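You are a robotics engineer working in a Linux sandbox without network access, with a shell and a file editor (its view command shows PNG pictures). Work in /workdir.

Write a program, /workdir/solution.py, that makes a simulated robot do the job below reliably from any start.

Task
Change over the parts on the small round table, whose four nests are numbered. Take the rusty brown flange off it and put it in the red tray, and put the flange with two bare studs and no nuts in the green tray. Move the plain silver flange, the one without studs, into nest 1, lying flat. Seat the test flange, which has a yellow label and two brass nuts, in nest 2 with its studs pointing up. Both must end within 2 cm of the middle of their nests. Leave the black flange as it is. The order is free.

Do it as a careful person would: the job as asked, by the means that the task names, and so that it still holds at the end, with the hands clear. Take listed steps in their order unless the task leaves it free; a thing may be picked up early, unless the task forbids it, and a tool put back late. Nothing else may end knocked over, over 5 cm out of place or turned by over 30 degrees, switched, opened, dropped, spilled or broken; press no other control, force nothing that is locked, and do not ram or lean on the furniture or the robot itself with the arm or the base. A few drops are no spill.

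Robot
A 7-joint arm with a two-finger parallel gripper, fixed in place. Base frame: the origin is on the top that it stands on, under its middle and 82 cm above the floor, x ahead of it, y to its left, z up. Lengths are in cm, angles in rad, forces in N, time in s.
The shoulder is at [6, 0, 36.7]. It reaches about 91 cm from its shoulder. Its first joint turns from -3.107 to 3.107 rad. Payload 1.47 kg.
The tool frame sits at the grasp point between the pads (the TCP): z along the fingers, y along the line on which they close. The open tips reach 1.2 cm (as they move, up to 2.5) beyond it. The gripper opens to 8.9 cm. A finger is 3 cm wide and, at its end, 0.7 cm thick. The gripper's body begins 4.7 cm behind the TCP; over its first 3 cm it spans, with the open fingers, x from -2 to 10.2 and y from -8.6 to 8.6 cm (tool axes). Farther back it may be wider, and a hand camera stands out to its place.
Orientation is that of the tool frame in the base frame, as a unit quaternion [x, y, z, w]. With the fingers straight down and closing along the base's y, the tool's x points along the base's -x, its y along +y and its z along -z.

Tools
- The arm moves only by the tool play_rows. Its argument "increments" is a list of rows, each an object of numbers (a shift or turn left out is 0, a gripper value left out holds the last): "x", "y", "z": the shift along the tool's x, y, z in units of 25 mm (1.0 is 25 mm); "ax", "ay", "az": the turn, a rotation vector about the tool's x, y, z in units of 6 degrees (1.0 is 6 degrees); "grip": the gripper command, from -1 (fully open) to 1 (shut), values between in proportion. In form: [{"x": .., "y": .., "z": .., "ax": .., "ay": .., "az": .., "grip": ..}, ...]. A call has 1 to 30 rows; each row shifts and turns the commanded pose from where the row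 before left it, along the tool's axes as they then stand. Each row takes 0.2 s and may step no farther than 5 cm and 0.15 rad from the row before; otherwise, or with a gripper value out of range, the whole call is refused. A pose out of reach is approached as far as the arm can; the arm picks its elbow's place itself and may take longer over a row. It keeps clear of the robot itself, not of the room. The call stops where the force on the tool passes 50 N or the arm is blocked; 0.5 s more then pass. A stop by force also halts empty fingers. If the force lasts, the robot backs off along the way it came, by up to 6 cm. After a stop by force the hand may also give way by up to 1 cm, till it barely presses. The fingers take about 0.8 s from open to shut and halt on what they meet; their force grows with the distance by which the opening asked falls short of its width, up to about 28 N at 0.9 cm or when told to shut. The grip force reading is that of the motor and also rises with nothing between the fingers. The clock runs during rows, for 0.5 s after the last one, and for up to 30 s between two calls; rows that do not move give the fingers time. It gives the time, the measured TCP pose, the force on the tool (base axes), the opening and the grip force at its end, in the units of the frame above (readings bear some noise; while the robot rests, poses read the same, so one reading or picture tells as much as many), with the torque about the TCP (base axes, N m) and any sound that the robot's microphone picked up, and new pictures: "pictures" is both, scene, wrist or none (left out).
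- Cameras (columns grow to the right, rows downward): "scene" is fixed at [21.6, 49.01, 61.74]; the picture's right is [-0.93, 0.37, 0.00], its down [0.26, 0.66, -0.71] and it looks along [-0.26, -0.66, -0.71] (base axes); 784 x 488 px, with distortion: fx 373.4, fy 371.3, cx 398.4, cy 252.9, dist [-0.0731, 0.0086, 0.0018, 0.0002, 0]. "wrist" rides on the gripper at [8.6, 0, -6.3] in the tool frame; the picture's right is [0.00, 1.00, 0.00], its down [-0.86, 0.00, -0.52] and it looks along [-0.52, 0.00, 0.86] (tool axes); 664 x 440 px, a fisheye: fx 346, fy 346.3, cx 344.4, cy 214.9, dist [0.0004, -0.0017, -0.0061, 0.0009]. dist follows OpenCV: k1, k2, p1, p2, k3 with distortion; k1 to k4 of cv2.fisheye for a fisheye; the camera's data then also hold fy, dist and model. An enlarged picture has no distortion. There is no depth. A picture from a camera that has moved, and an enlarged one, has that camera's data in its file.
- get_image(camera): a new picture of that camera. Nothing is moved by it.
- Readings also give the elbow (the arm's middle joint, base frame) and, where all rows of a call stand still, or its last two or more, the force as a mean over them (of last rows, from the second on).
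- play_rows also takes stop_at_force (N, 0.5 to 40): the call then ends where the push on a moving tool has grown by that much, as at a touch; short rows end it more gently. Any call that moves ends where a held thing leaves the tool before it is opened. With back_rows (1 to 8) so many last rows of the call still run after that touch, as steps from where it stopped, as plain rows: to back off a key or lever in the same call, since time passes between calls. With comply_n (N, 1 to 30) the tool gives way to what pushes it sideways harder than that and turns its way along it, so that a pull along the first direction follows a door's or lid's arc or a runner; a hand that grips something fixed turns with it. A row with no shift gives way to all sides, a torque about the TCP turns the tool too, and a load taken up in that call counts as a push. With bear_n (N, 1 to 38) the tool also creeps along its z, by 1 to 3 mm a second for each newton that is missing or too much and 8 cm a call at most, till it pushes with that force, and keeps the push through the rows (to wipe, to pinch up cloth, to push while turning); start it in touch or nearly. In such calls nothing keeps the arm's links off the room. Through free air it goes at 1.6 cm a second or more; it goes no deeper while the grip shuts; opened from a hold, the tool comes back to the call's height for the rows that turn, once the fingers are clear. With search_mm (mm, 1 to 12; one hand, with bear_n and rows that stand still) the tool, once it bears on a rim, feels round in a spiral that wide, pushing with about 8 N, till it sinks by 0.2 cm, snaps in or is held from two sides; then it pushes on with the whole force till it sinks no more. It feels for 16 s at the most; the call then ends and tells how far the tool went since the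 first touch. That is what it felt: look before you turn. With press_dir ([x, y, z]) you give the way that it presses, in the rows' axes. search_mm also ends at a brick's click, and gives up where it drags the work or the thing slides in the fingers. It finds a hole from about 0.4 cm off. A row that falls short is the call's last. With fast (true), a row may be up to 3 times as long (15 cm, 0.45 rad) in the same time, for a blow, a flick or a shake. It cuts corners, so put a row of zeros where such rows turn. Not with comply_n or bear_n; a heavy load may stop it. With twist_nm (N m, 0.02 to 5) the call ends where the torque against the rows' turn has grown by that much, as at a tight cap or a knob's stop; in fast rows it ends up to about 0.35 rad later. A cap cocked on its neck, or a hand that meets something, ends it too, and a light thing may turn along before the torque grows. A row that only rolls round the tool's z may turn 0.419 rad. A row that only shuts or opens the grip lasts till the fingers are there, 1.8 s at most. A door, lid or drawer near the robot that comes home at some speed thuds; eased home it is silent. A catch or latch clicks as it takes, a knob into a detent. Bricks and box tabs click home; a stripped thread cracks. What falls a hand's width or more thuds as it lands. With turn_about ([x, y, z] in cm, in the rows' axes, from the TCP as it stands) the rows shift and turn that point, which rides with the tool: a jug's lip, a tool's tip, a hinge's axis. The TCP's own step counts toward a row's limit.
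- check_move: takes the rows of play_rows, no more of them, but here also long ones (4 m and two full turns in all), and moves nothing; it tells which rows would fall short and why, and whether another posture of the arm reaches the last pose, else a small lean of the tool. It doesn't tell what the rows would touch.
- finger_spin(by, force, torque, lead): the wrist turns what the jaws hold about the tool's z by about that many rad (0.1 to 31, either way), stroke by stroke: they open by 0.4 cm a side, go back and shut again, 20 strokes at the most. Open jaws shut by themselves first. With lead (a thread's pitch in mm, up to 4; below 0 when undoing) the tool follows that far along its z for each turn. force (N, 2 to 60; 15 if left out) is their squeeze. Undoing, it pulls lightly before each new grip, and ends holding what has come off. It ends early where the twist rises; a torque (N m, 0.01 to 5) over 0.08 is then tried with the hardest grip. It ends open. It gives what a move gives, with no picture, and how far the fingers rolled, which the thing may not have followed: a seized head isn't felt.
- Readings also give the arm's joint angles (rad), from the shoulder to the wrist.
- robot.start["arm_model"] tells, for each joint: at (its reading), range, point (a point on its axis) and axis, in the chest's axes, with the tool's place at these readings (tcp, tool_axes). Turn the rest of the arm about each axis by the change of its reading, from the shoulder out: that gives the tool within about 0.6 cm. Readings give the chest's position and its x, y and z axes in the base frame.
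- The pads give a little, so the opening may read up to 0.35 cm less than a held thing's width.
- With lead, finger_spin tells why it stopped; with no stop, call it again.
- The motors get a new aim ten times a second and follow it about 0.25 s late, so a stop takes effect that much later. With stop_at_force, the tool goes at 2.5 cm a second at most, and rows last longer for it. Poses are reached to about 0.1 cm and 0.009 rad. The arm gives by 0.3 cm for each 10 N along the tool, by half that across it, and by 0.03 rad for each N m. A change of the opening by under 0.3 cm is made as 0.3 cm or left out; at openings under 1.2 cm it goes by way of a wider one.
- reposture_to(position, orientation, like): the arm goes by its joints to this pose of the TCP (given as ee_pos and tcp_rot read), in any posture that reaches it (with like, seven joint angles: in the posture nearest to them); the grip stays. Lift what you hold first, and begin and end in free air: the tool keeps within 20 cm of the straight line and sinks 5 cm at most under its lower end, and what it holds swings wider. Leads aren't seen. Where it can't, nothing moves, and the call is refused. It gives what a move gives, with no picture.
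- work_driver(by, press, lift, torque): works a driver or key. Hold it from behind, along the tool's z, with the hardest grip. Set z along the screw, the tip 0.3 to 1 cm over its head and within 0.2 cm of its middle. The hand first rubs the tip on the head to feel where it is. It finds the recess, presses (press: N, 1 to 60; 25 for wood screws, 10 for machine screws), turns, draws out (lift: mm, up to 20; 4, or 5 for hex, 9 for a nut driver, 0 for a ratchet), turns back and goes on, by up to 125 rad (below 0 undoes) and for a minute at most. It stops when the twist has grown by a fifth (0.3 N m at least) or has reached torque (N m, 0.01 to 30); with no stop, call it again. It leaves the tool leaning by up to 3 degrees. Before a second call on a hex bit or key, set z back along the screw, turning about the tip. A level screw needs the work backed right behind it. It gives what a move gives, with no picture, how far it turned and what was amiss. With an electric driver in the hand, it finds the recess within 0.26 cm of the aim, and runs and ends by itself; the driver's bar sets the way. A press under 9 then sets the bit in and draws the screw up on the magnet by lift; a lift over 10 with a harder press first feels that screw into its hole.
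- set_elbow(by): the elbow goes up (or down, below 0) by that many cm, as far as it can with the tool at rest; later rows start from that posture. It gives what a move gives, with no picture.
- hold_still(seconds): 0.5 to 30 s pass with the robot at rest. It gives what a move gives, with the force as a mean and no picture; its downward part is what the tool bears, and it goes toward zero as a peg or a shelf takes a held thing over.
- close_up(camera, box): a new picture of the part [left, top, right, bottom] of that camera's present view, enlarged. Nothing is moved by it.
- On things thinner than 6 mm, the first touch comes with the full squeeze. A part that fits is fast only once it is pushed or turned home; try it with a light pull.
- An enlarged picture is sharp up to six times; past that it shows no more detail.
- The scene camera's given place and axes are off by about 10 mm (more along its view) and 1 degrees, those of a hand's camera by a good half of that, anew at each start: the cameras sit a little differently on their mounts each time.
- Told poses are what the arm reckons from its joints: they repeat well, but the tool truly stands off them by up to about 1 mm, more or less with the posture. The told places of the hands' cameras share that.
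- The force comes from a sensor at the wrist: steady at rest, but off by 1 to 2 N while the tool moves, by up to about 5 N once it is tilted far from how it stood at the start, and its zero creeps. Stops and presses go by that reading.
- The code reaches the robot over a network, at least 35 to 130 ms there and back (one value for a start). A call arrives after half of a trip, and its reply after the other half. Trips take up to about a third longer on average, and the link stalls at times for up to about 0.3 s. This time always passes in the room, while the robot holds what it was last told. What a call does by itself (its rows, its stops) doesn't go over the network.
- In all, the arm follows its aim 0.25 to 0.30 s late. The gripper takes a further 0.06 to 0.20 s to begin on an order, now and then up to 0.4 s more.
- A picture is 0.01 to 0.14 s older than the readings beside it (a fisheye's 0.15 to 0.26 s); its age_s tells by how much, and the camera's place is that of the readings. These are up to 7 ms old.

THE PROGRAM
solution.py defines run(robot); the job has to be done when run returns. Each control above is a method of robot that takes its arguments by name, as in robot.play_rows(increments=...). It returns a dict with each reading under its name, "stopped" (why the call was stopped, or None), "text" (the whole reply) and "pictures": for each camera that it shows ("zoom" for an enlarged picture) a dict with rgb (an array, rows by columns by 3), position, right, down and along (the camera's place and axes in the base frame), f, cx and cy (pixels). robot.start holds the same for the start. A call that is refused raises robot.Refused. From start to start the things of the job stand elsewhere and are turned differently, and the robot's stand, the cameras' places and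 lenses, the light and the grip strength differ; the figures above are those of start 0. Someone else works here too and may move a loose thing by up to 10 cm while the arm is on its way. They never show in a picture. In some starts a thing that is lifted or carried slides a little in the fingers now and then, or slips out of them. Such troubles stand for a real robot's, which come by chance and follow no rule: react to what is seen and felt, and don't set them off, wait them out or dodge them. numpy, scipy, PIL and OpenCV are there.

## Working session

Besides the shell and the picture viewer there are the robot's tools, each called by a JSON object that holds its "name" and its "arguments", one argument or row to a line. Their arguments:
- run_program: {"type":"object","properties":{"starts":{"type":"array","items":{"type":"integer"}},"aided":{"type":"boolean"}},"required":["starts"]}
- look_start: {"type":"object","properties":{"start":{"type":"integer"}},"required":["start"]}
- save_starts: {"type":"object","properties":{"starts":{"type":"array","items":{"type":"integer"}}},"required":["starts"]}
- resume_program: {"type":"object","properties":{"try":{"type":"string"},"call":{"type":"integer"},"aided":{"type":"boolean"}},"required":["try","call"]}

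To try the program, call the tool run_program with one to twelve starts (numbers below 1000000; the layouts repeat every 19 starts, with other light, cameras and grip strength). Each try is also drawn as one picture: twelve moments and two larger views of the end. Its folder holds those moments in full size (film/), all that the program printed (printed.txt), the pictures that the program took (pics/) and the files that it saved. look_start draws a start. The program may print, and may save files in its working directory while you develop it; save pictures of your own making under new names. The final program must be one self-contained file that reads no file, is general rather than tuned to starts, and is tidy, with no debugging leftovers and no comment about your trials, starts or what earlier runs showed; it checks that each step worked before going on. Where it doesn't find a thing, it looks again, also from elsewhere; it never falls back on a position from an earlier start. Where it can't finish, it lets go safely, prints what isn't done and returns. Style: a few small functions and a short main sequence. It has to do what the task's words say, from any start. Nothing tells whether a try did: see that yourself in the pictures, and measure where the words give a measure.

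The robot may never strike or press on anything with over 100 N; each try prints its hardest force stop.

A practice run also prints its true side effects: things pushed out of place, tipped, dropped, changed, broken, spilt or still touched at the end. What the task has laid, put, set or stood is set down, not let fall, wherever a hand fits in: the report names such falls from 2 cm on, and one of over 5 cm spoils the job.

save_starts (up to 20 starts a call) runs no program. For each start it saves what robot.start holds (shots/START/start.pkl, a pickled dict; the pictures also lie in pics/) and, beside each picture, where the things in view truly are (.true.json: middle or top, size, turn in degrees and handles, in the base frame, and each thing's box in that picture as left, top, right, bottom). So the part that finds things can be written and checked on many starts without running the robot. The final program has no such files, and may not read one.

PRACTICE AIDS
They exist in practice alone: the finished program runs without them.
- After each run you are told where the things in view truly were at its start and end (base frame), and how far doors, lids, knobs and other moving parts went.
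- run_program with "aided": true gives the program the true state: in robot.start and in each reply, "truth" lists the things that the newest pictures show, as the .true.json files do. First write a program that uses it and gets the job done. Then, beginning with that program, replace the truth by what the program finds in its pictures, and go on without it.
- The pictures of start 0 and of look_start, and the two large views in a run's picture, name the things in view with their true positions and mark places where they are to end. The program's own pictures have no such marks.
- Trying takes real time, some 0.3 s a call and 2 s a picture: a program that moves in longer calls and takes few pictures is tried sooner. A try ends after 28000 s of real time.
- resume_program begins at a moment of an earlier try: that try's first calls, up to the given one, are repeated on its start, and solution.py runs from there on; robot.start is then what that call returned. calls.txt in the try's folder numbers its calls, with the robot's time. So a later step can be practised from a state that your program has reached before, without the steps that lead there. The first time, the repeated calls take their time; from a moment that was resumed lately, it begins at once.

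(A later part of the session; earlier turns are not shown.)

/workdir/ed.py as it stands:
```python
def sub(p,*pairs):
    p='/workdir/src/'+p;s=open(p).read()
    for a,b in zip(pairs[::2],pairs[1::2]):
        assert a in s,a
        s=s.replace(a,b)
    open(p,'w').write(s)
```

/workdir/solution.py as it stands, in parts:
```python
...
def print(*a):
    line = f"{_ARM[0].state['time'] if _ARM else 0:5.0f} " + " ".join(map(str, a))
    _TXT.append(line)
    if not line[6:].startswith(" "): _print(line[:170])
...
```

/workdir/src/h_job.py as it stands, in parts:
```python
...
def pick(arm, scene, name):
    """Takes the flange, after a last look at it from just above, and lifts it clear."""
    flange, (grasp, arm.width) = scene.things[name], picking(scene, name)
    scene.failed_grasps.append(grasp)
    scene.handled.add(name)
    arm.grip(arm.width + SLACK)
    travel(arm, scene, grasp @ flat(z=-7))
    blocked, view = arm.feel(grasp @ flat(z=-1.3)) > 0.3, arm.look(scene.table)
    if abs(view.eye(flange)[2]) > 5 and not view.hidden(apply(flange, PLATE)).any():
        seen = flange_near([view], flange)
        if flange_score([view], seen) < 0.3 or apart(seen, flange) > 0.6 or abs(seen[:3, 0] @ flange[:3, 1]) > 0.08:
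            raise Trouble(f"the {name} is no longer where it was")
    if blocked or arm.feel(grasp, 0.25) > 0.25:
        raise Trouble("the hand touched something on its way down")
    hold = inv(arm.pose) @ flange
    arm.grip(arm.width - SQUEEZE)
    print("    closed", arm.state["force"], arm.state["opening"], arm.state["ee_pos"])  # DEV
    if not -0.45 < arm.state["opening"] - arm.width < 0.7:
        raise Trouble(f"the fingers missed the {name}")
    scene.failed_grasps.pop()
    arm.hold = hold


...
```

```bash
cd /workdir; python - <<'E'
from ed import sub
sub('h_job.py','''    """Takes the flange, after a last look at it from just above, and lifts it clear."""''','''    """Grips the flange, after a last look at it from just above."""''')
E
rm -rf src_v5; cp -r src src_v5; ./build.sh final; grep -n "DEV\|print(\|open(\|pickle\|truth\|import " solution.py; grep -n "#" solution.py | grep -v "\-\-\-\-\-"; awk 'length>130' solution.py | wc -l; python -m pyflakes solution.py 2>&1 | head; python - <<'E'
import ast,re
src=open('/workdir/solution.py').read(); t=ast.parse(src)
names=[n.name for n in ast.walk(t) if isinstance(n,(ast.FunctionDef,ast.ClassDef))]+[x.id for n in t.body if isinstance(n,ast.Assign) for x in ast.walk(n.targets[0]) if isinstance(x,ast.Name)]
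print('unused:',[n for n in names if len(re.findall(r'\b'+n+r'\b',src))<2])
print('longest:',sorted([(n.end_lineno-n.lineno+1,n.name) for n in ast.walk(t) if isinstance(n,ast.FunctionDef)])[-5:])
E
md5sum solution.py
```

```text
1066 solution.py
7:import contextlib
8:import itertools
10:import cv2
11:import numpy as np
12:from numpy.linalg import inv, norm
13:from scipy.ndimage import maximum_filter1d
14:from scipy.optimize import least_squares
15:from scipy.spatial import KDTree
16:from scipy.spatial.transform import Rotation
1039:            print(f"Trouble: {trouble}")
1064:        print(f"Not done: the {name} has not been set down in {JOBS[name]}.")
1066:        print("All four flanges are in place.")
23:# The parts. A flange's origin is the middle of its underside, with x along it; the table's x points to nest 1.
28:# The station round the table, to keep clear of. Boxes are x, y, length, width and top, in the table's frame with tops
29:# counted from the bench; the sensor's are turned to midway between nests 2 and 3 and counted from the table's top.
38:# The robot. A finger widens in steps: half its width, its thickness and how far behind the tip that begins.
152:# Sets of poses to choose from, outlines to look for, and points on the things to keep clear of.
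0
python3.13: No module named pyflakes
unused: ['run']
longest: [(17, 'transfer'), (19, 'tray_in'), (20, 'pick'), (21, 'picking'), (22, 'find_table')]
ebcfbce506b67ee62a4db0a29f1ce76a  solution.py
grep: warning: stray \ before -
grep: warning: stray \ before -
grep: warning: stray \ before -
grep: warning: stray \ before -
```

{"name": "run_program", "arguments": {
  "starts": [325,326,327,328,329,330,331,332,333]
}}

```text
start 325: the program ran to its end; ended at 462 s after 207 calls; force stops 0; side effects: none; picture: runs/028_start325/film.png
truly, at the start (base frame, cm): rusty flange middle [31.1, -2.8, 7.4], turned 20.0 degrees; red scrap tray top [0.5, -35.6, 0.3], turned -94.0 degrees; zinc-plated flange middle [41.5, 10.3, 7.1], turned 180.0 degrees; round table nest one top [28.7, -2.5, 6.8], turned -90.0 degrees; bare studded flange middle [42.1, -17.9, 8.9], turned 131.0 degrees; green tray top [24.6, 21.1, 0.3], turned -8.0 degrees; studded test flange middle [3.8, 27.1, 1.7], turned -90.0 degrees; round table nest two top [41.5, -15.3, 6.8], turned 0.0 degrees; blackened flange middle [54.3, -2.5, 7.1], turned 90.0 degrees; small round table middle [41.5, -2.5, 6.2], turned to 0.0 degrees (shut 0.0, open 360.0); round table power switch middle [23.1, -24.8, 5.2], turned to 0.0 degrees (shut 0.0, open 90.0); round table index button middle [23.1, -30.9, 4.5], slid to -0.0 (shut 0.0, open 0.4); scale pan middle [54.2, -40.0, 4.9], slid to -0.0 (shut 0.0, open 0.8); scale power button middle [43.6, -42.2, 4.1], slid to -0.0 (shut 0.0, open 0.4); counting scale middle [50.7, -40.0, 1.8], turned -90.0 degrees; scale tare button middle [43.6, -46.8, 4.1], slid to -0.0 (shut 0.0, open 0.4)
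truly, at the end (base frame, cm): rusty flange middle [0.3, -37.7, 0.7], turned -90.0 degrees; red scrap tray top [0.5, -35.6, 0.3], turned -94.0 degrees; zinc-plated flange middle [28.7, -2.6, 7.1], turned 90.0 degrees; round table nest one top [28.7, -2.5, 6.8], turned -90.0 degrees; bare studded flange middle [22.8, 21.5, 2.1], turned -121.0 degrees; green tray top [24.6, 21.1, 0.3], turned -8.0 degrees; studded test flange middle [41.6, -15.3, 8.5], turned -179.0 degrees; round table nest two top [41.5, -15.3, 6.8], turned 0.0 degrees; blackened flange middle [54.3, -2.5, 7.1], turned 90.0 degrees; brass nut middle [46.2, -15.2, 7.8], turned -179.0 degrees; brass nut middle [37.0, -15.4, 7.8], turned -179.0 degrees; small round table middle [41.5, -2.5, 6.2], turned to 0.0 degrees (shut 0.0, open 360.0); round table power switch middle [23.1, -24.8, 5.2], turned to 0.0 degrees (shut 0.0, open 90.0); round table index button middle [23.1, -30.9, 4.5], slid to -0.0 (shut 0.0, open 0.4); scale pan middle [54.2, -40.0, 4.9], slid to -0.0 (shut 0.0, open 0.8)
truly, parts that move: small round table turns from 0 (shut) to 360 (open) degrees: 0 at the start, 0 to 0 on the way, 0 at the end; round table power switch turns from 0 (shut) to 90 (open) degrees: 0 at the start, 0 to 0 on the way, 0 at the end; round table index button slides from 0 (shut) to 4 (open) mm: -0 at the start, -0 to -0 on the way, -0 at the end; scale pan slides from 0 (shut) to 8 (open) mm: -0 at the start, -0 to -0 on the way, -0 at the end; scale power button slides from 0 (shut) to 4 (open) mm: -0 at the start, -0 to -0 on the way, -0 at the end; scale tare button slides from 0 (shut) to 4 (open) mm: -0 at the start, -0 to -0 on the way, -0 at the end; gauge plunger slides from 0 (shut) to 70 (open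) mm: 0 at the start, 0 to 0 on the way, 0 at the end
All four flanges are in place.

start 326: the program ran to its end; ended at 596 s after 253 calls; force stops 0; side effects: none; picture: runs/028_start326/film.png
truly, at the start (base frame, cm): rusty flange middle [28.4, 19.0, 7.4], turned -18.0 degrees; red scrap tray top [7.1, -30.6, 0.3], turned -162.0 degrees; zinc-plated flange middle [38.1, 32.6, 7.1], turned 180.0 degrees; round table nest one top [28.7, 17.5, 6.8], turned -90.0 degrees; bare studded flange middle [42.0, 3.9, 8.7], turned -77.0 degrees; green tray top [23.9, 39.9, 0.3], turned -82.0 degrees; studded test flange middle [0.1, 41.2, 1.7], turned -90.0 degrees; round table nest two top [41.5, 4.7, 6.8], turned 0.0 degrees; blackened flange middle [54.3, 17.5, 7.1], turned 90.0 degrees; small round table middle [41.5, 17.5, 6.2], turned to -0.0 degrees (shut 0.0, open 360.0); scale pan middle [54.2, -20.0, 4.9], slid to -0.0 (shut 0.0, open 0.8); scale power button middle [43.6, -22.2, 4.1], slid to -0.0 (shut 0.0, open 0.4); counting scale middle [50.7, -20.0, 1.8], turned -90.0 degrees; round table power switch middle [23.1, -4.8, 5.2], turned to 0.0 degrees (shut 0.0, open 90.0); round table index button middle [23.1, -10.9, 4.5], slid to -0.0 (shut 0.0, open 0.4); scale tare button middle [43.6, -26.8, 4.1], slid to -0.0 (shut 0.0, open 0.4)
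truly, at the end (base frame, cm): rusty flange middle [3.2, -31.8, 0.7], turned -120.0 degrees; red scrap tray top [7.1, -30.6, 0.3], turned -162.0 degrees; zinc-plated flange middle [28.7, 17.5, 7.1], turned -90.0 degrees; round table nest one top [28.7, 17.5, 6.8], turned -90.0 degrees; bare studded flange middle [23.5, 42.1, 2.1], turned 60.0 degrees; green tray top [23.9, 39.9, 0.3], turned -82.0 degrees; studded test flange middle [41.7, 4.8, 8.5], turned 179.0 degrees; round table nest two top [41.5, 4.7, 6.8], turned 0.0 degrees; blackened flange middle [54.3, 17.5, 7.1], turned 90.0 degrees; brass nut middle [46.3, 4.7, 7.8], turned 179.0 degrees; brass nut middle [37.1, 4.9, 7.8], turned 179.0 degrees; small round table middle [41.5, 17.5, 6.2], turned to -0.0 degrees (shut 0.0, open 360.0); round table power switch middle [23.1, -4.8, 5.2], turned to 0.0 degrees (shut 0.0, open 90.0); scale pan middle [54.2, -20.0, 4.9], slid to -0.0 (shut 0.0, open 0.8)
truly, parts that move: small round table turns from 0 (shut) to 360 (open) degrees: -0 at the start, -0 to -0 on the way, -0 at the end; scale pan slides from 0 (shut) to 8 (open) mm: -0 at the start, -0 to -0 on the way, -0 at the end; scale power button slides from 0 (shut) to 4 (open) mm: -0 at the start, -0 to -0 on the way, -0 at the end; round table power switch turns from 0 (shut) to 90 (open) degrees: 0 at the start, 0 to 0 on the way, 0 at the end; round table index button slides from 0 (shut) to 4 (open) mm: -0 at the start, -0 to -0 on the way, -0 at the end; scale tare button slides from 0 (shut) to 4 (open) mm: -0 at the start, -0 to -0 on the way, -0 at the end
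Trouble: the rusty flange is no longer where it was
All four flanges are in place.

start 327: the program ran to its end; ended at 522 s after 232 calls; force stops 0; side effects: none; picture: runs/028_start327/film.png
truly, at the start (base frame, cm): rusty flange middle [32.2, 1.5, 7.1], turned 158.0 degrees; red scrap tray top [2.8, -37.7, 0.3], turned -165.0 degrees; zinc-plated flange middle [38.3, 12.3, 7.1], turned 180.0 degrees; round table nest one top [28.7, -2.5, 6.8], turned -90.0 degrees; bare studded flange middle [44.5, -12.1, 8.7], turned 90.0 degrees; green tray top [27.4, 37.8, 0.3], turned -83.0 degrees; studded test flange middle [7.6, 36.4, 1.7], turned -90.0 degrees; round table nest two top [41.5, -15.3, 6.8], turned 0.0 degrees; blackened flange middle [54.3, -2.5, 7.1], turned 90.0 degrees; small round table middle [41.5, -2.5, 6.2], turned to -0.0 degrees (shut 0.0, open 360.0); round table power switch middle [23.1, -24.8, 5.2], turned to 0.0 degrees (shut 0.0, open 90.0); round table index button middle [23.1, -30.9, 4.5], slid to -0.0 (shut 0.0, open 0.4); scale pan middle [54.2, -40.0, 4.9], slid to -0.0 (shut 0.0, open 0.8); counting scale middle [50.7, -40.0, 1.8], turned -90.0 degrees; scale power button middle [43.6, -42.2, 4.1], slid to -0.0 (shut 0.0, open 0.4)
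truly, at the end (base frame, cm): rusty flange middle [-1.2, -38.9, 0.7], turned 60.0 degrees; red scrap tray top [2.8, -37.7, 0.3], turned -165.0 degrees; zinc-plated flange middle [28.8, -2.4, 7.1], turned 90.0 degrees; round table nest one top [28.7, -2.5, 6.8], turned -90.0 degrees; bare studded flange middle [27.7, 36.1, 2.1], turned -121.0 degrees; green tray top [27.4, 37.8, 0.3], turned -83.0 degrees; studded test flange middle [41.6, -15.2, 8.5], turned 180.0 degrees; round table nest two top [41.5, -15.3, 6.8], turned 0.0 degrees; blackened flange middle [54.3, -2.5, 7.1], turned 90.0 degrees; brass nut middle [46.2, -15.2, 7.8], turned 180.0 degrees; brass nut middle [37.0, -15.1, 7.8], turned 180.0 degrees; small round table middle [41.5, -2.5, 6.2], turned to -0.0 degrees (shut 0.0, open 360.0); round table power switch middle [23.1, -24.8, 5.2], turned to 0.0 degrees (shut 0.0, open 90.0); round table index button middle [23.1, -30.9, 4.5], slid to -0.0 (shut 0.0, open 0.4); scale pan middle [54.2, -40.0, 4.9], slid to -0.0 (shut 0.0, open 0.8)
truly, parts that move: small round table turns from 0 (shut) to 360 (open) degrees: -0 at the start, -0 to -0 on the way, -0 at the end; round table power switch turns from 0 (shut) to 90 (open) degrees: 0 at the start, 0 to 0 on the way, 0 at the end; round table index button slides from 0 (shut) to 4 (open) mm: -0 at the start, -0 to -0 on the way, -0 at the end; scale pan slides from 0 (shut) to 8 (open) mm: -0 at the start, -0 to -0 on the way, -0 at the end; scale power button slides from 0 (shut) to 4 (open) mm: -0 at the start, -0 to -0 on the way, -0 at the end; scale tare button slides from 0 (shut) to 4 (open) mm: -0 at the start, -0 to -0 on the way, -0 at the end
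Trouble: the flange slipped out
All four flanges are in place.

start 328: the program ran to its end; ended at 460 s after 202 calls; force stops 0; side effects: none; picture: runs/028_start328/film.png
truly, at the start (base frame, cm): rusty flange middle [30.7, 14.4, 7.1], turned -122.0 degrees; zinc-plated flange middle [38.2, 32.4, 7.1], turned 180.0 degrees; round table nest one top [28.7, 17.5, 6.8], turned -90.0 degrees; bare studded flange middle [37.3, 1.7, 8.5], turned -179.0 degrees; green tray top [25.7, 48.1, 0.3], turned 84.0 degrees; studded test flange middle [8.2, 41.8, 1.7], turned -90.0 degrees; round table nest two top [41.5, 4.7, 6.8], turned 0.0 degrees; blackened flange middle [54.3, 17.5, 7.1], turned 90.0 degrees; brass nut middle [8.2, 46.4, 1.0], turned -90.0 degrees; green tray middle [25.7, 48.1, 2.0], turned 84.0 degrees; brass nut middle [8.2, 37.2, 1.0], turned -90.0 degrees
truly, at the end (base frame, cm): rusty flange middle [10.6, -33.4, 0.7], turned 120.0 degrees; zinc-plated flange middle [28.7, 17.6, 7.1], turned -90.0 degrees; round table nest one top [28.7, 17.5, 6.8], turned -90.0 degrees; bare studded flange middle [25.7, 46.1, 2.1], turned -120.0 degrees; green tray top [25.7, 48.1, 0.3], turned 84.0 degrees; studded test flange middle [41.6, 4.8, 8.5], turned 179.0 degrees; round table nest two top [41.5, 4.7, 6.8], turned 0.0 degrees; blackened flange middle [54.3, 17.5, 7.1], turned 90.0 degrees; brass nut middle [46.2, 4.7, 7.8], turned 179.0 degrees; brass nut middle [37.0, 4.9, 7.8], turned 179.0 degrees; small round table middle [41.5, 17.5, 6.2], turned to 0.0 degrees (shut 0.0, open 360.0); round table power switch middle [23.1, -4.8, 5.2], turned to 0.0 degrees (shut 0.0, open 90.0); scale pan middle [54.2, -20.0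, 4.9], slid to -0.0 (shut 0.0, open 0.8)
truly, parts that move: small round table turns from 0 (shut) to 360 (open) degrees: -0 at the start, -0 to -0 on the way, 0 at the end; round table power switch turns from 0 (shut) to 90 (open) degrees: 0 at the start, 0 to 0 on the way, 0 at the end; round table index button slides from 0 (shut) to 4 (open) mm: -0 at the start, -0 to -0 on the way, -0 at the end; scale power button slides from 0 (shut) to 4 (open) mm: -0 at the start, -0 to -0 on the way, -0 at the end; scale pan slides from 0 (shut) to 8 (open) mm: -0 at the start, -0 to -0 on the way, -0 at the end; gauge plunger slides from 0 (shut) to 70 (open) mm: 0 at the start, 0 to 0 on the way, 0 at the end; scale tare button slides from 0 (shut) to 4 (open) mm: -0 at the start, -0 to -0 on the way, -0 at the end
All four flanges are in place.

start 329: the program ran to its end; ended at 567 s after 258 calls; force stops 0; side effects: none; picture: runs/028_start329/film.png
truly, at the start (base frame, cm): rusty flange middle [28.7, 17.5, 7.1], turned -90.0 degrees; zinc-plated flange middle [41.5, 30.3, 7.1], turned 180.0 degrees; round table nest one top [28.7, 17.5, 6.8], turned -90.0 degrees; bare studded flange middle [44.9, 7.6, 8.5], turned 69.0 degrees; green tray top [22.8, 42.3, 0.3], turned 93.0 degrees; studded test flange middle [0.1, 33.0, 1.7], turned -90.0 degrees; round table nest two top [41.5, 4.7, 6.8], turned 0.0 degrees; blackened flange middle [54.3, 17.5, 7.1], turned 90.0 degrees; green tray middle [22.8, 42.3, 2.0], turned 93.0 degrees; brass nut middle [0.1, 37.6, 1.0], turned -90.0 degrees; small round table middle [41.5, 17.5, 6.2], turned to -0.0 degrees (shut 0.0, open 360.0); brass nut middle [0.1, 28.4, 1.0], turned -90.0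 degrees
truly, at the end (base frame, cm): rusty flange middle [6.2, -30.2, 0.7], turned 90.0 degrees; zinc-plated flange middle [28.8, 17.7, 7.1], turned -90.0 degrees; round table nest one top [28.7, 17.5, 6.8], turned -90.0 degrees; bare studded flange middle [22.8, 44.5, 2.1], turned 91.0 degrees; green tray top [22.8, 42.3, 0.3], turned 93.0 degrees; studded test flange middle [41.6, 4.8, 8.5], turned 179.0 degrees; round table nest two top [41.5, 4.7, 6.8], turned 0.0 degrees; blackened flange middle [54.3, 17.5, 7.1], turned 90.0 degrees; brass nut middle [46.2, 4.7, 7.8], turned 179.0 degrees; brass nut middle [37.0, 4.8, 7.8], turned 179.0 degrees; small round table middle [41.5, 17.5, 6.2], turned to -0.0 degrees (shut 0.0, open 360.0); round table power switch middle [23.1, -4.8, 5.2], turned to 0.0 degrees (shut 0.0, open 90.0)
truly, parts that move: small round table turns from 0 (shut) to 360 (open) degrees: -0 at the start, -0 to -0 on the way, -0 at the end; round table power switch turns from 0 (shut) to 90 (open) degrees: 0 at the start, 0 to 0 on the way, 0 at the end; round table index button slides from 0 (shut) to 4 (open) mm: -0 at the start, -0 to -0 on the way, -0 at the end; scale power button slides from 0 (shut) to 4 (open) mm: -0 at the start, -0 to -0 on the way, -0 at the end; scale pan slides from 0 (shut) to 8 (open) mm: -0 at the start, -0 to -0 on the way, -0 at the end; scale tare button slides from 0 (shut) to 4 (open) mm: -0 at the start, -0 to -0 on the way, -0 at the end
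Trouble: the bare-studded flange is no longer where it was
Trouble: the flange slipped out
Trouble: the flange slipped out
All four flanges are in place.

start 330: the program ran to its end; ended at 665 s after 282 calls; force stops 0; side effects: rusty flange was dropped, not set down; rusty flange was let fall 10 cm into its place; picture: runs/028_start330/film.png
truly, at the start (base frame, cm): rusty flange middle [31.3, 13.2, 7.1], turned -41.0 degrees; zinc-plated flange middle [41.5, 30.3, 7.1], turned 180.0 degrees; round table nest one top [28.7, 17.5, 6.8], turned -90.0 degrees; bare studded flange middle [44.5, 8.4, 8.7], turned -97.0 degrees; green tray top [3.4, 55.8, 0.3], turned -86.0 degrees; studded test flange middle [5.3, 25.5, 1.7], turned -90.0 degrees; round table nest two top [41.5, 4.7, 6.8], turned 0.0 degrees; blackened flange middle [54.3, 17.5, 7.1], turned 90.0 degrees; small round table middle [41.5, 17.5, 6.2], turned to 0.0 degrees (shut 0.0, open 360.0); grey tray middle [50.0, 54.0, 2.0], turned -90.0 degrees
truly, at the end (base frame, cm): rusty flange middle [6.4, -32.9, 0.7], turned 120.0 degrees; zinc-plated flange middle [28.8, 17.6, 7.1], turned -91.0 degrees; round table nest one top [28.7, 17.5, 6.8], turned -90.0 degrees; bare studded flange middle [3.4, 54.0, 2.1], turned 90.0 degrees; green tray top [3.4, 55.8, 0.3], turned -86.0 degrees; studded test flange middle [41.7, 4.7, 8.5], turned 177.0 degrees; round table nest two top [41.5, 4.7, 6.8], turned 0.0 degrees; blackened flange middle [54.3, 17.5, 7.1], turned 90.0 degrees; brass nut middle [46.3, 4.5, 7.8], turned 177.0 degrees; brass nut middle [37.1, 4.9, 7.8], turned 177.0 degrees; small round table middle [41.5, 17.5, 6.2], turned to 0.0 degrees (shut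 0.0, open 360.0); round table power switch middle [23.1, -4.8, 5.2], turned to 0.0 degrees (shut 0.0, open 90.0); scale pan middle [54.2, -20.0, 4.9], slid to -0.0 (shut 0.0, open 0.8)
truly, parts that move: small round table turns from 0 (shut) to 360 (open) degrees: 0 at the start, 0 to 0 on the way, 0 at the end; round table power switch turns from 0 (shut) to 90 (open) degrees: 0 at the start, 0 to 0 on the way, 0 at the end; round table index button slides from 0 (shut) to 4 (open) mm: -0 at the start, -0 to -0 on the way, -0 at the end; scale power button slides from 0 (shut) to 4 (open) mm: -0 at the start, -0 to -0 on the way, -0 at the end; scale pan slides from 0 (shut) to 8 (open) mm: -0 at the start, -0 to -0 on the way, -0 at the end; gauge plunger slides from 0 (shut) to 70 (open) mm: 0 at the start, 0 to 0 on the way, 0 at the end; scale tare button slides from 0 (shut) to 4 (open) mm: -0 at the start, -0 to -0 on the way, -0 at the end
Trouble: the flange slipped out
Trouble: the flange slipped out
Trouble: the flange slipped out
Trouble: the flange slipped out
Trouble: the flange slipped out
Trouble: the flange slipped out
All four flanges are in place.

start 331: the program ran to its end; ended at 546 s after 249 calls; force stops 0; side effects: none; picture: runs/028_start331/film.png
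truly, at the start (base frame, cm): rusty flange middle [31.8, 3.1, 7.5], turned 58.0 degrees; red scrap tray top [7.0, -34.8, 0.3], turned -85.0 degrees; zinc-plated flange middle [41.5, 15.3, 7.1], turned 180.0 degrees; round table nest one top [28.7, 2.5, 6.8], turned -90.0 degrees; bare studded flange middle [41.2, -10.3, 8.5], turned 0.0 degrees; green tray top [24.5, 32.7, 0.3], turned 62.0 degrees; studded test flange middle [-5.7, 39.5, 1.7], turned -90.0 degrees; round table nest two top [41.5, -10.3, 6.8], turned 0.0 degrees; blackened flange middle [54.3, 2.5, 7.1], turned 90.0 degrees; round table power switch middle [23.1, -19.8, 5.2], turned to 0.0 degrees (shut 0.0, open 90.0); scale power button middle [43.6, -37.2, 4.1], slid to -0.0 (shut 0.0, open 0.4); round table index button middle [23.1, -25.9, 4.5], slid to -0.0 (shut 0.0, open 0.4); scale pan middle [54.2, -35.0, 4.9], slid to -0.0 (shut 0.0, open 0.8); gauge plunger middle [50.3, -56.5, 20.7], slid to 0.0 (shut 0.0, open 7.0); scale tare button middle [43.6, -41.8, 4.1], slid to -0.0 (shut 0.0, open 0.4); counting scale middle [50.7, -35.0, 1.8], turned -90.0 degrees
truly, at the end (base frame, cm): rusty flange middle [6.6, -30.9, 0.7], turned -90.0 degrees; red scrap tray top [7.0, -34.8, 0.3], turned -85.0 degrees; zinc-plated flange middle [28.7, 2.6, 7.1], turned -90.0 degrees; round table nest one top [28.7, 2.5, 6.8], turned -90.0 degrees; bare studded flange middle [23.6, 31.0, 2.1], turned 60.0 degrees; green tray top [24.5, 32.7, 0.3], turned 62.0 degrees; studded test flange middle [41.6, -10.3, 8.5], turned -180.0 degrees; round table nest two top [41.5, -10.3, 6.8], turned 0.0 degrees; blackened flange middle [54.3, 2.5, 7.1], turned 90.0 degrees; brass nut middle [46.2, -10.2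, 7.8], turned -180.0 degrees; brass nut middle [37.0, -10.3, 7.8], turned -180.0 degrees; small round table middle [41.5, 2.5, 6.2], turned to -0.0 degrees (shut 0.0, open 360.0); round table power switch middle [23.1, -19.8, 5.2], turned to 0.0 degrees (shut 0.0, open 90.0); scale pan middle [54.2, -35.0, 4.9], slid to -0.0 (shut 0.0, open 0.8); round table index button middle [23.1, -25.9, 4.5], slid to -0.0 (shut 0.0, open 0.4)
truly, parts that move: round table power switch turns from 0 (shut) to 90 (open) degrees: 0 at the start, 0 to 0 on the way, 0 at the end; scale power button slides from 0 (shut) to 4 (open) mm: -0 at the start, -0 to -0 on the way, -0 at the end; round table index button slides from 0 (shut) to 4 (open) mm: -0 at the start, -0 to -0 on the way, -0 at the end; scale pan slides from 0 (shut) to 8 (open) mm: -0 at the start, -0 to -0 on the way, -0 at the end; gauge plunger slides from 0 (shut) to 70 (open) mm: 0 at the start, 0 to 0 on the way, 0 at the end; scale tare button slides from 0 (shut) to 4 (open) mm: -0 at the start, -0 to -0 on the way, -0 at the end; small round table turns from 0 (shut) to 360 (open) degrees: -0 at the start, -0 to -0 on the way, -0 at the end
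Trouble: the flange slipped out
Trouble: the flange slipped out
All four flanges are in place.

start 332: the program ran to its end; ended at 489 s after 219 calls; force stops 0; side effects: none; picture: runs/028_start332/film.png
truly, at the start (base frame, cm): rusty flange middle [32.7, -2.4, 7.4], turned 51.0 degrees; red scrap tray top [4.5, -47.3, 0.3], turned 63.0 degrees; zinc-plated flange middle [41.5, 10.3, 7.1], turned 180.0 degrees; round table nest one top [28.7, -2.5, 6.8], turned -90.0 degrees; bare studded flange middle [41.1, -15.2, 8.5], turned 0.0 degrees; green tray top [27.0, 24.4, 0.3], turned -79.0 degrees; studded test flange middle [7.8, 27.7, 1.7], turned -90.0 degrees; round table nest two top [41.5, -15.3, 6.8], turned 0.0 degrees; blackened flange middle [54.3, -2.5, 7.1], turned 90.0 degrees; small round table middle [41.5, -2.5, 6.2], turned to -0.0 degrees (shut 0.0, open 360.0); round table power switch middle [23.1, -24.8, 5.2], turned to 0.0 degrees (shut 0.0, open 90.0); round table index button middle [23.1, -30.9, 4.5], slid to -0.0 (shut 0.0, open 0.4)
truly, at the end (base frame, cm): rusty flange middle [6.4, -43.9, 0.7], turned -90.0 degrees; red scrap tray top [4.5, -47.3, 0.3], turned 63.0 degrees; zinc-plated flange middle [28.8, -2.6, 7.1], turned 91.0 degrees; round table nest one top [28.7, -2.5, 6.8], turned -90.0 degrees; bare studded flange middle [26.6, 26.8, 2.1], turned 61.0 degrees; green tray top [27.0, 24.4, 0.3], turned -79.0 degrees; studded test flange middle [41.8, -15.3, 8.5], turned 180.0 degrees; round table nest two top [41.5, -15.3, 6.8], turned 0.0 degrees; blackened flange middle [54.3, -2.5, 7.1], turned 90.0 degrees; brass nut middle [46.4, -15.3, 7.8], turned 180.0 degrees; brass nut middle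 [37.2, -15.2, 7.8], turned 180.0 degrees; small round table middle [41.5, -2.5, 6.2], turned to -0.0 degrees (shut 0.0, open 360.0); round table power switch middle [23.1, -24.8, 5.2], turned to 0.0 degrees (shut 0.0, open 90.0); round table index button middle [23.1, -30.9, 4.5], slid to -0.0 (shut 0.0, open 0.4); scale pan middle [54.2, -40.0, 4.9], slid to -0.0 (shut 0.0, open 0.8)
truly, parts that move: small round table turns from 0 (shut) to 360 (open) degrees: -0 at the start, -0 to -0 on the way, -0 at the end; round table power switch turns from 0 (shut) to 90 (open) degrees: 0 at the start, 0 to 0 on the way, 0 at the end; round table index button slides from 0 (shut) to 4 (open) mm: -0 at the start, -0 to -0 on the way, -0 at the end; scale power button slides from 0 (shut) to 4 (open) mm: -0 at the start, -0 to -0 on the way, -0 at the end; scale pan slides from 0 (shut) to 8 (open) mm: -0 at the start, -0 to -0 on the way, -0 at the end; scale tare button slides from 0 (shut) to 4 (open) mm: -0 at the start, -0 to -0 on the way, -0 at the end
Trouble: the rusty flange is no longer where it was
All four flanges are in place.

start 333: the program ran to its end; ended at 658 s after 280 calls; force stops 0; side effects: none; picture: runs/028_start333/film.png
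truly, at the start (base frame, cm): rusty flange middle [31.5, -2.0, 7.5], turned -52.0 degrees; red scrap tray top [4.3, -50.2, 0.3], turned 50.0 degrees; zinc-plated flange middle [44.8, 12.3, 7.1], turned -180.0 degrees; round table nest one top [28.7, -2.5, 6.8], turned -90.0 degrees; bare studded flange middle [41.2, -15.3, 8.5], turned 0.0 degrees; green tray top [25.6, 34.7, 0.3], turned -101.0 degrees; studded test flange middle [-4.6, 39.8, 1.7], turned -90.0 degrees; round table nest two top [41.5, -15.3, 6.8], turned 0.0 degrees; blackened flange middle [54.3, -2.5, 7.1], turned 90.0 degrees; small round table middle [41.5, -2.5, 6.2], turned to -0.0 degrees (shut 0.0, open 360.0); grey tray middle [50.0, 34.0, 2.0], turned -90.0 degrees; green tray middle [25.6, 34.7, 2.0], turned -101.0 degrees
truly, at the end (base frame, cm): rusty flange middle [6.9, -47.4, 0.7], turned 90.0 degrees; red scrap tray top [4.3, -50.2, 0.3], turned 50.0 degrees; zinc-plated flange middle [28.7, -2.5, 7.1], turned -90.0 degrees; round table nest one top [28.7, -2.5, 6.8], turned -90.0 degrees; bare studded flange middle [25.1, 33.1, 2.1], turned 60.0 degrees; green tray top [25.6, 34.7, 0.3], turned -101.0 degrees; studded test flange middle [41.6, -15.2, 8.5], turned 180.0 degrees; round table nest two top [41.5, -15.3, 6.8], turned 0.0 degrees; blackened flange middle [54.3, -2.5, 7.1], turned 90.0 degrees; brass nut middle [46.2, -15.3, 7.8], turned 180.0 degrees; brass nut middle [37.0, -15.2, 7.8], turned 180.0 degrees; small round table middle [41.5, -2.5, 6.2], turned to -0.0 degrees (shut 0.0, open 360.0); round table power switch middle [23.1, -24.8, 5.2], turned to 0.0 degrees (shut 0.0, open 90.0); round table index button middle [23.1, -30.9, 4.5], slid to -0.0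 (shut 0.0, open 0.4); scale pan middle [54.2, -40.0, 4.9], slid to -0.0 (shut 0.0, open 0.8)
truly, parts that move: small round table turns from 0 (shut) to 360 (open) degrees: -0 at the start, -0 to -0 on the way, -0 at the end; round table power switch turns from 0 (shut) to 90 (open) degrees: 0 at the start, 0 to 0 on the way, 0 at the end; round table index button slides from 0 (shut) to 4 (open) mm: -0 at the start, -0 to -0 on the way, -0 at the end; scale power button slides from 0 (shut) to 4 (open) mm: -0 at the start, -0 to -0 on the way, -0 at the end; scale pan slides from 0 (shut) to 8 (open) mm: -0 at the start, -0 to -0 on the way, -0 at the end; scale tare button slides from 0 (shut) to 4 (open) mm: -0 at the start, -0 to -0 on the way, -0 at the end; gauge plunger slides from 0 (shut) to 70 (open) mm: 0 at the start, 0 to 0 on the way, 0 at the end
Trouble: the rusty flange is no longer where it was
Trouble: the flange slipped out
Trouble: the flange slipped out
All four flanges are in place.
```

```bash
cd /workdir; ls runs | tail -15; cat runs/028_start330/printed.txt; cat runs/028_start330/calls.txt | head -300
```

```text
027_start319
027_start320
027_start321
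027_start322
027_start323
027_start324
028_start325
028_start326
028_start327
028_start328
028_start329
028_start330
028_start331
028_start332
028_start333
Trouble: the flange slipped out
Trouble: the flange slipped out
Trouble: the flange slipped out
Trouble: the flange slipped out
Trouble: the flange slipped out
Trouble: the flange slipped out
All four flanges are in place.
1 1.8 s play_rows
2 5.5 s reposture_to
3 8.6 s play_rows
4 9.6 s play_rows
5 9.7 s get_image
6 13.5 s play_rows
7 13.6 s get_image
8 19.4 s play_rows
9 19.5 s get_image
10 36.0 s play_rows
11 39.6 s play_rows
12 39.7 s get_image
13 46.5 s play_rows
14 47.8 s play_rows
15 47.8 s get_image
16 53.1 s play_rows
17 53.1 s get_image
18 59.4 s play_rows
19 62.9 s play_rows
20 62.9 s get_image
21 65.4 s play_rows
22 66.6 s play_rows
23 68.2 s play_rows
24 69.6 s play_rows
25 69.7 s get_image
26 76.7 s play_rows
27 77.9 s play_rows
28 81.1 s play_rows
29 83.5 s play_rows
30 84.8 s reposture_to
31 87.2 s play_rows
32 87.2 s get_image
33 91.1 s play_rows
34 91.1 s get_image
35 96.4 s play_rows
36 96.5 s get_image
37 103.9 s play_rows
38 104.9 s play_rows
39 108.3 s play_rows
40 108.4 s get_image
41 110.9 s play_rows
42 112.1 s play_rows
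43 113.8 s play_rows
44 115.0 s play_rows
45 116.2 s play_rows
46 119.4 s play_rows
47 122.6 s play_rows
48 125.8 s reposture_to
49 128.4 s play_rows
50 128.5 s get_image
51 132.3 s play_rows
52 132.4 s get_image
53 137.7 s play_rows
54 137.7 s get_image
55 145.1 s play_rows
56 146.2 s play_rows
57 149.8 s play_rows
58 149.8 s get_image
59 152.3 s play_rows
60 153.5 s play_rows
61 155.1 s play_rows
62 156.7 s play_rows
63 156.8 s get_image
64 161.4 s play_rows
65 162.6 s play_rows
66 165.8 s play_rows
67 168.4 s play_rows
68 169.6 s reposture_to
69 171.8 s play_rows
70 171.8 s get_image
71 175.7 s play_rows
72 175.7 s get_image
73 181.0 s play_rows
74 181.0 s get_image
75 186.4 s play_rows
76 189.9 s play_rows
77 190.0 s get_image
78 192.4 s play_rows
79 193.6 s play_rows
80 195.2 s play_rows
81 196.9 s play_rows
82 197.0 s get_image
83 201.4 s play_rows
84 201.4 s get_image
85 203.0 s play_rows
86 203.1 s get_image
87 204.5 s play_rows
88 207.3 s play_rows
89 208.3 s play_rows
90 211.5 s play_rows
91 215.9 s play_rows
92 216.0 s get_image
93 221.2 s play_rows
94 221.3 s get_image
95 225.6 s play_rows
96 225.7 s get_image
97 232.7 s play_rows
98 239.4 s play_rows
99 241.4 s play_rows
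100 241.5 s get_image
101 248.3 s play_rows
102 249.8 s play_rows
103 249.8 s get_image
104 255.1 s play_rows
105 255.2 s get_image
106 262.0 s play_rows
107 265.5 s play_rows
108 265.6 s get_image
109 268.0 s play_rows
110 269.2 s play_rows
111 270.8 s play_rows
112 272.2 s play_rows
113 272.2 s get_image
114 276.9 s play_rows
115 276.9 s get_image
116 278.5 s play_rows
117 278.6 s get_image
118 280.1 s play_rows
119 282.8 s play_rows
120 283.9 s play_rows
121 287.1 s play_rows
122 290.1 s play_rows
123 290.2 s get_image
124 295.5 s play_rows
125 295.6 s get_image
126 303.0 s play_rows
127 303.0 s get_image
128 304.6 s play_rows
129 304.7 s get_image
130 311.6 s play_rows
131 311.6 s get_image
132 316.9 s play_rows
133 317.0 s get_image
134 322.2 s play_rows
135 325.7 s play_rows
136 325.7 s get_image
137 328.2 s play_rows
138 329.4 s play_rows
139 331.3 s play_rows
140 332.5 s play_rows
141 335.7 s play_rows
142 338.5 s play_rows
143 339.8 s reposture_to
144 346.4 s play_rows
145 346.5 s get_image
146 353.3 s play_rows
147 353.4 s get_image
148 358.7 s play_rows
149 358.7 s get_image
150 363.8 s play_rows
151 367.3 s play_rows
152 367.3 s get_image
153 369.8 s play_rows
154 371.0 s play_rows
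155 372.5 s play_rows
156 374.0 s play_rows
157 374.0 s get_image
158 379.8 s play_rows
159 379.9 s get_image
160 382.2 s play_rows
161 382.3 s get_image
162 383.7 s play_rows
163 386.6 s play_rows
164 387.8 s play_rows
165 391.0 s play_rows
166 394.0 s play_rows
167 394.1 s get_image
168 399.3 s play_rows
169 399.4 s get_image
170 403.4 s play_rows
171 403.5 s get_image
172 410.1 s play_rows
173 410.2 s get_image
174 413.5 s play_rows
175 413.5 s get_image
176 418.8 s play_rows
177 418.9 s get_image
178 424.4 s play_rows
179 427.9 s play_rows
180 427.9 s get_image
181 430.2 s play_rows
182 431.8 s play_rows
183 433.3 s play_rows
184 434.8 s play_rows
185 434.8 s get_image
186 436.3 s play_rows
187 437.5 s play_rows
188 440.7 s play_rows
189 443.4 s play_rows
190 444.6 s reposture_to
191 447.2 s play_rows
192 447.3 s get_image
193 450.5 s play_rows
194 450.6 s get_image
195 455.8 s play_rows
196 455.9 s get_image
197 461.3 s play_rows
198 464.8 s play_rows
199 464.9 s get_image
200 467.3 s play_rows
201 468.3 s play_rows
202 469.9 s play_rows
203 471.3 s play_rows
204 471.4 s get_image
205 475.9 s play_rows
206 476.0 s get_image
207 478.3 s play_rows
208 478.4 s get_image
209 479.8 s play_rows
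210 482.4 s play_rows
211 483.4 s play_rows
212 486.6 s play_rows
213 491.4 s play_rows
214 491.5 s get_image
215 496.8 s play_rows
216 496.9 s get_image
217 501.8 s play_rows
218 501.9 s get_image
219 507.8 s play_rows
220 507.9 s get_image
221 513.1 s play_rows
222 513.2 s get_image
223 518.5 s play_rows
224 522.0 s play_rows
225 522.1 s get_image
226 524.4 s play_rows
227 525.5 s play_rows
228 527.0 s play_rows
229 528.2 s play_rows
230 531.4 s play_rows
231 534.6 s play_rows
232 535.9 s reposture_to
233 541.1 s play_rows
234 541.1 s get_image
235 547.0 s play_rows
236 547.1 s get_image
237 552.3 s play_rows
238 552.4 s get_image
239 557.8 s play_rows
240 561.2 s play_rows
241 561.3 s get_image
242 563.6 s play_rows
243 564.8 s play_rows
244 566.4 s play_rows
245 568.8 s play_rows
246 568.9 s get_image
247 574.2 s play_rows
248 574.3 s get_image
249 576.5 s play_rows
250 576.6 s get_image
251 578.0 s play_rows
252 581.4 s play_rows
253 582.4 s play_rows
254 585.6 s play_rows
255 588.2 s play_rows
256 588.3 s get_image
257 593.6 s play_rows
258 593.6 s get_image
259 601.1 s play_rows
260 602.9 s play_rows
261 603.0 s get_image
262 608.2 s play_rows
263 608.3 s get_image
264 612.5 s play_rows
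265 612.5 s get_image
266 619.5 s play_rows
267 625.9 s play_rows
268 626.0 s get_image
269 631.2 s play_rows
270 631.3 s get_image
271 635.3 s play_rows
272 635.4 s get_image
273 642.2 s play_rows
274 642.2 s get_image
275 647.5 s play_rows
276 647.6 s get_image
277 654.4 s play_rows
278 654.4 s get_image
279 659.7 s play_rows
280 659.8 s get_image
281 662.8 s play_rows
282 664.5 s reposture_to
```

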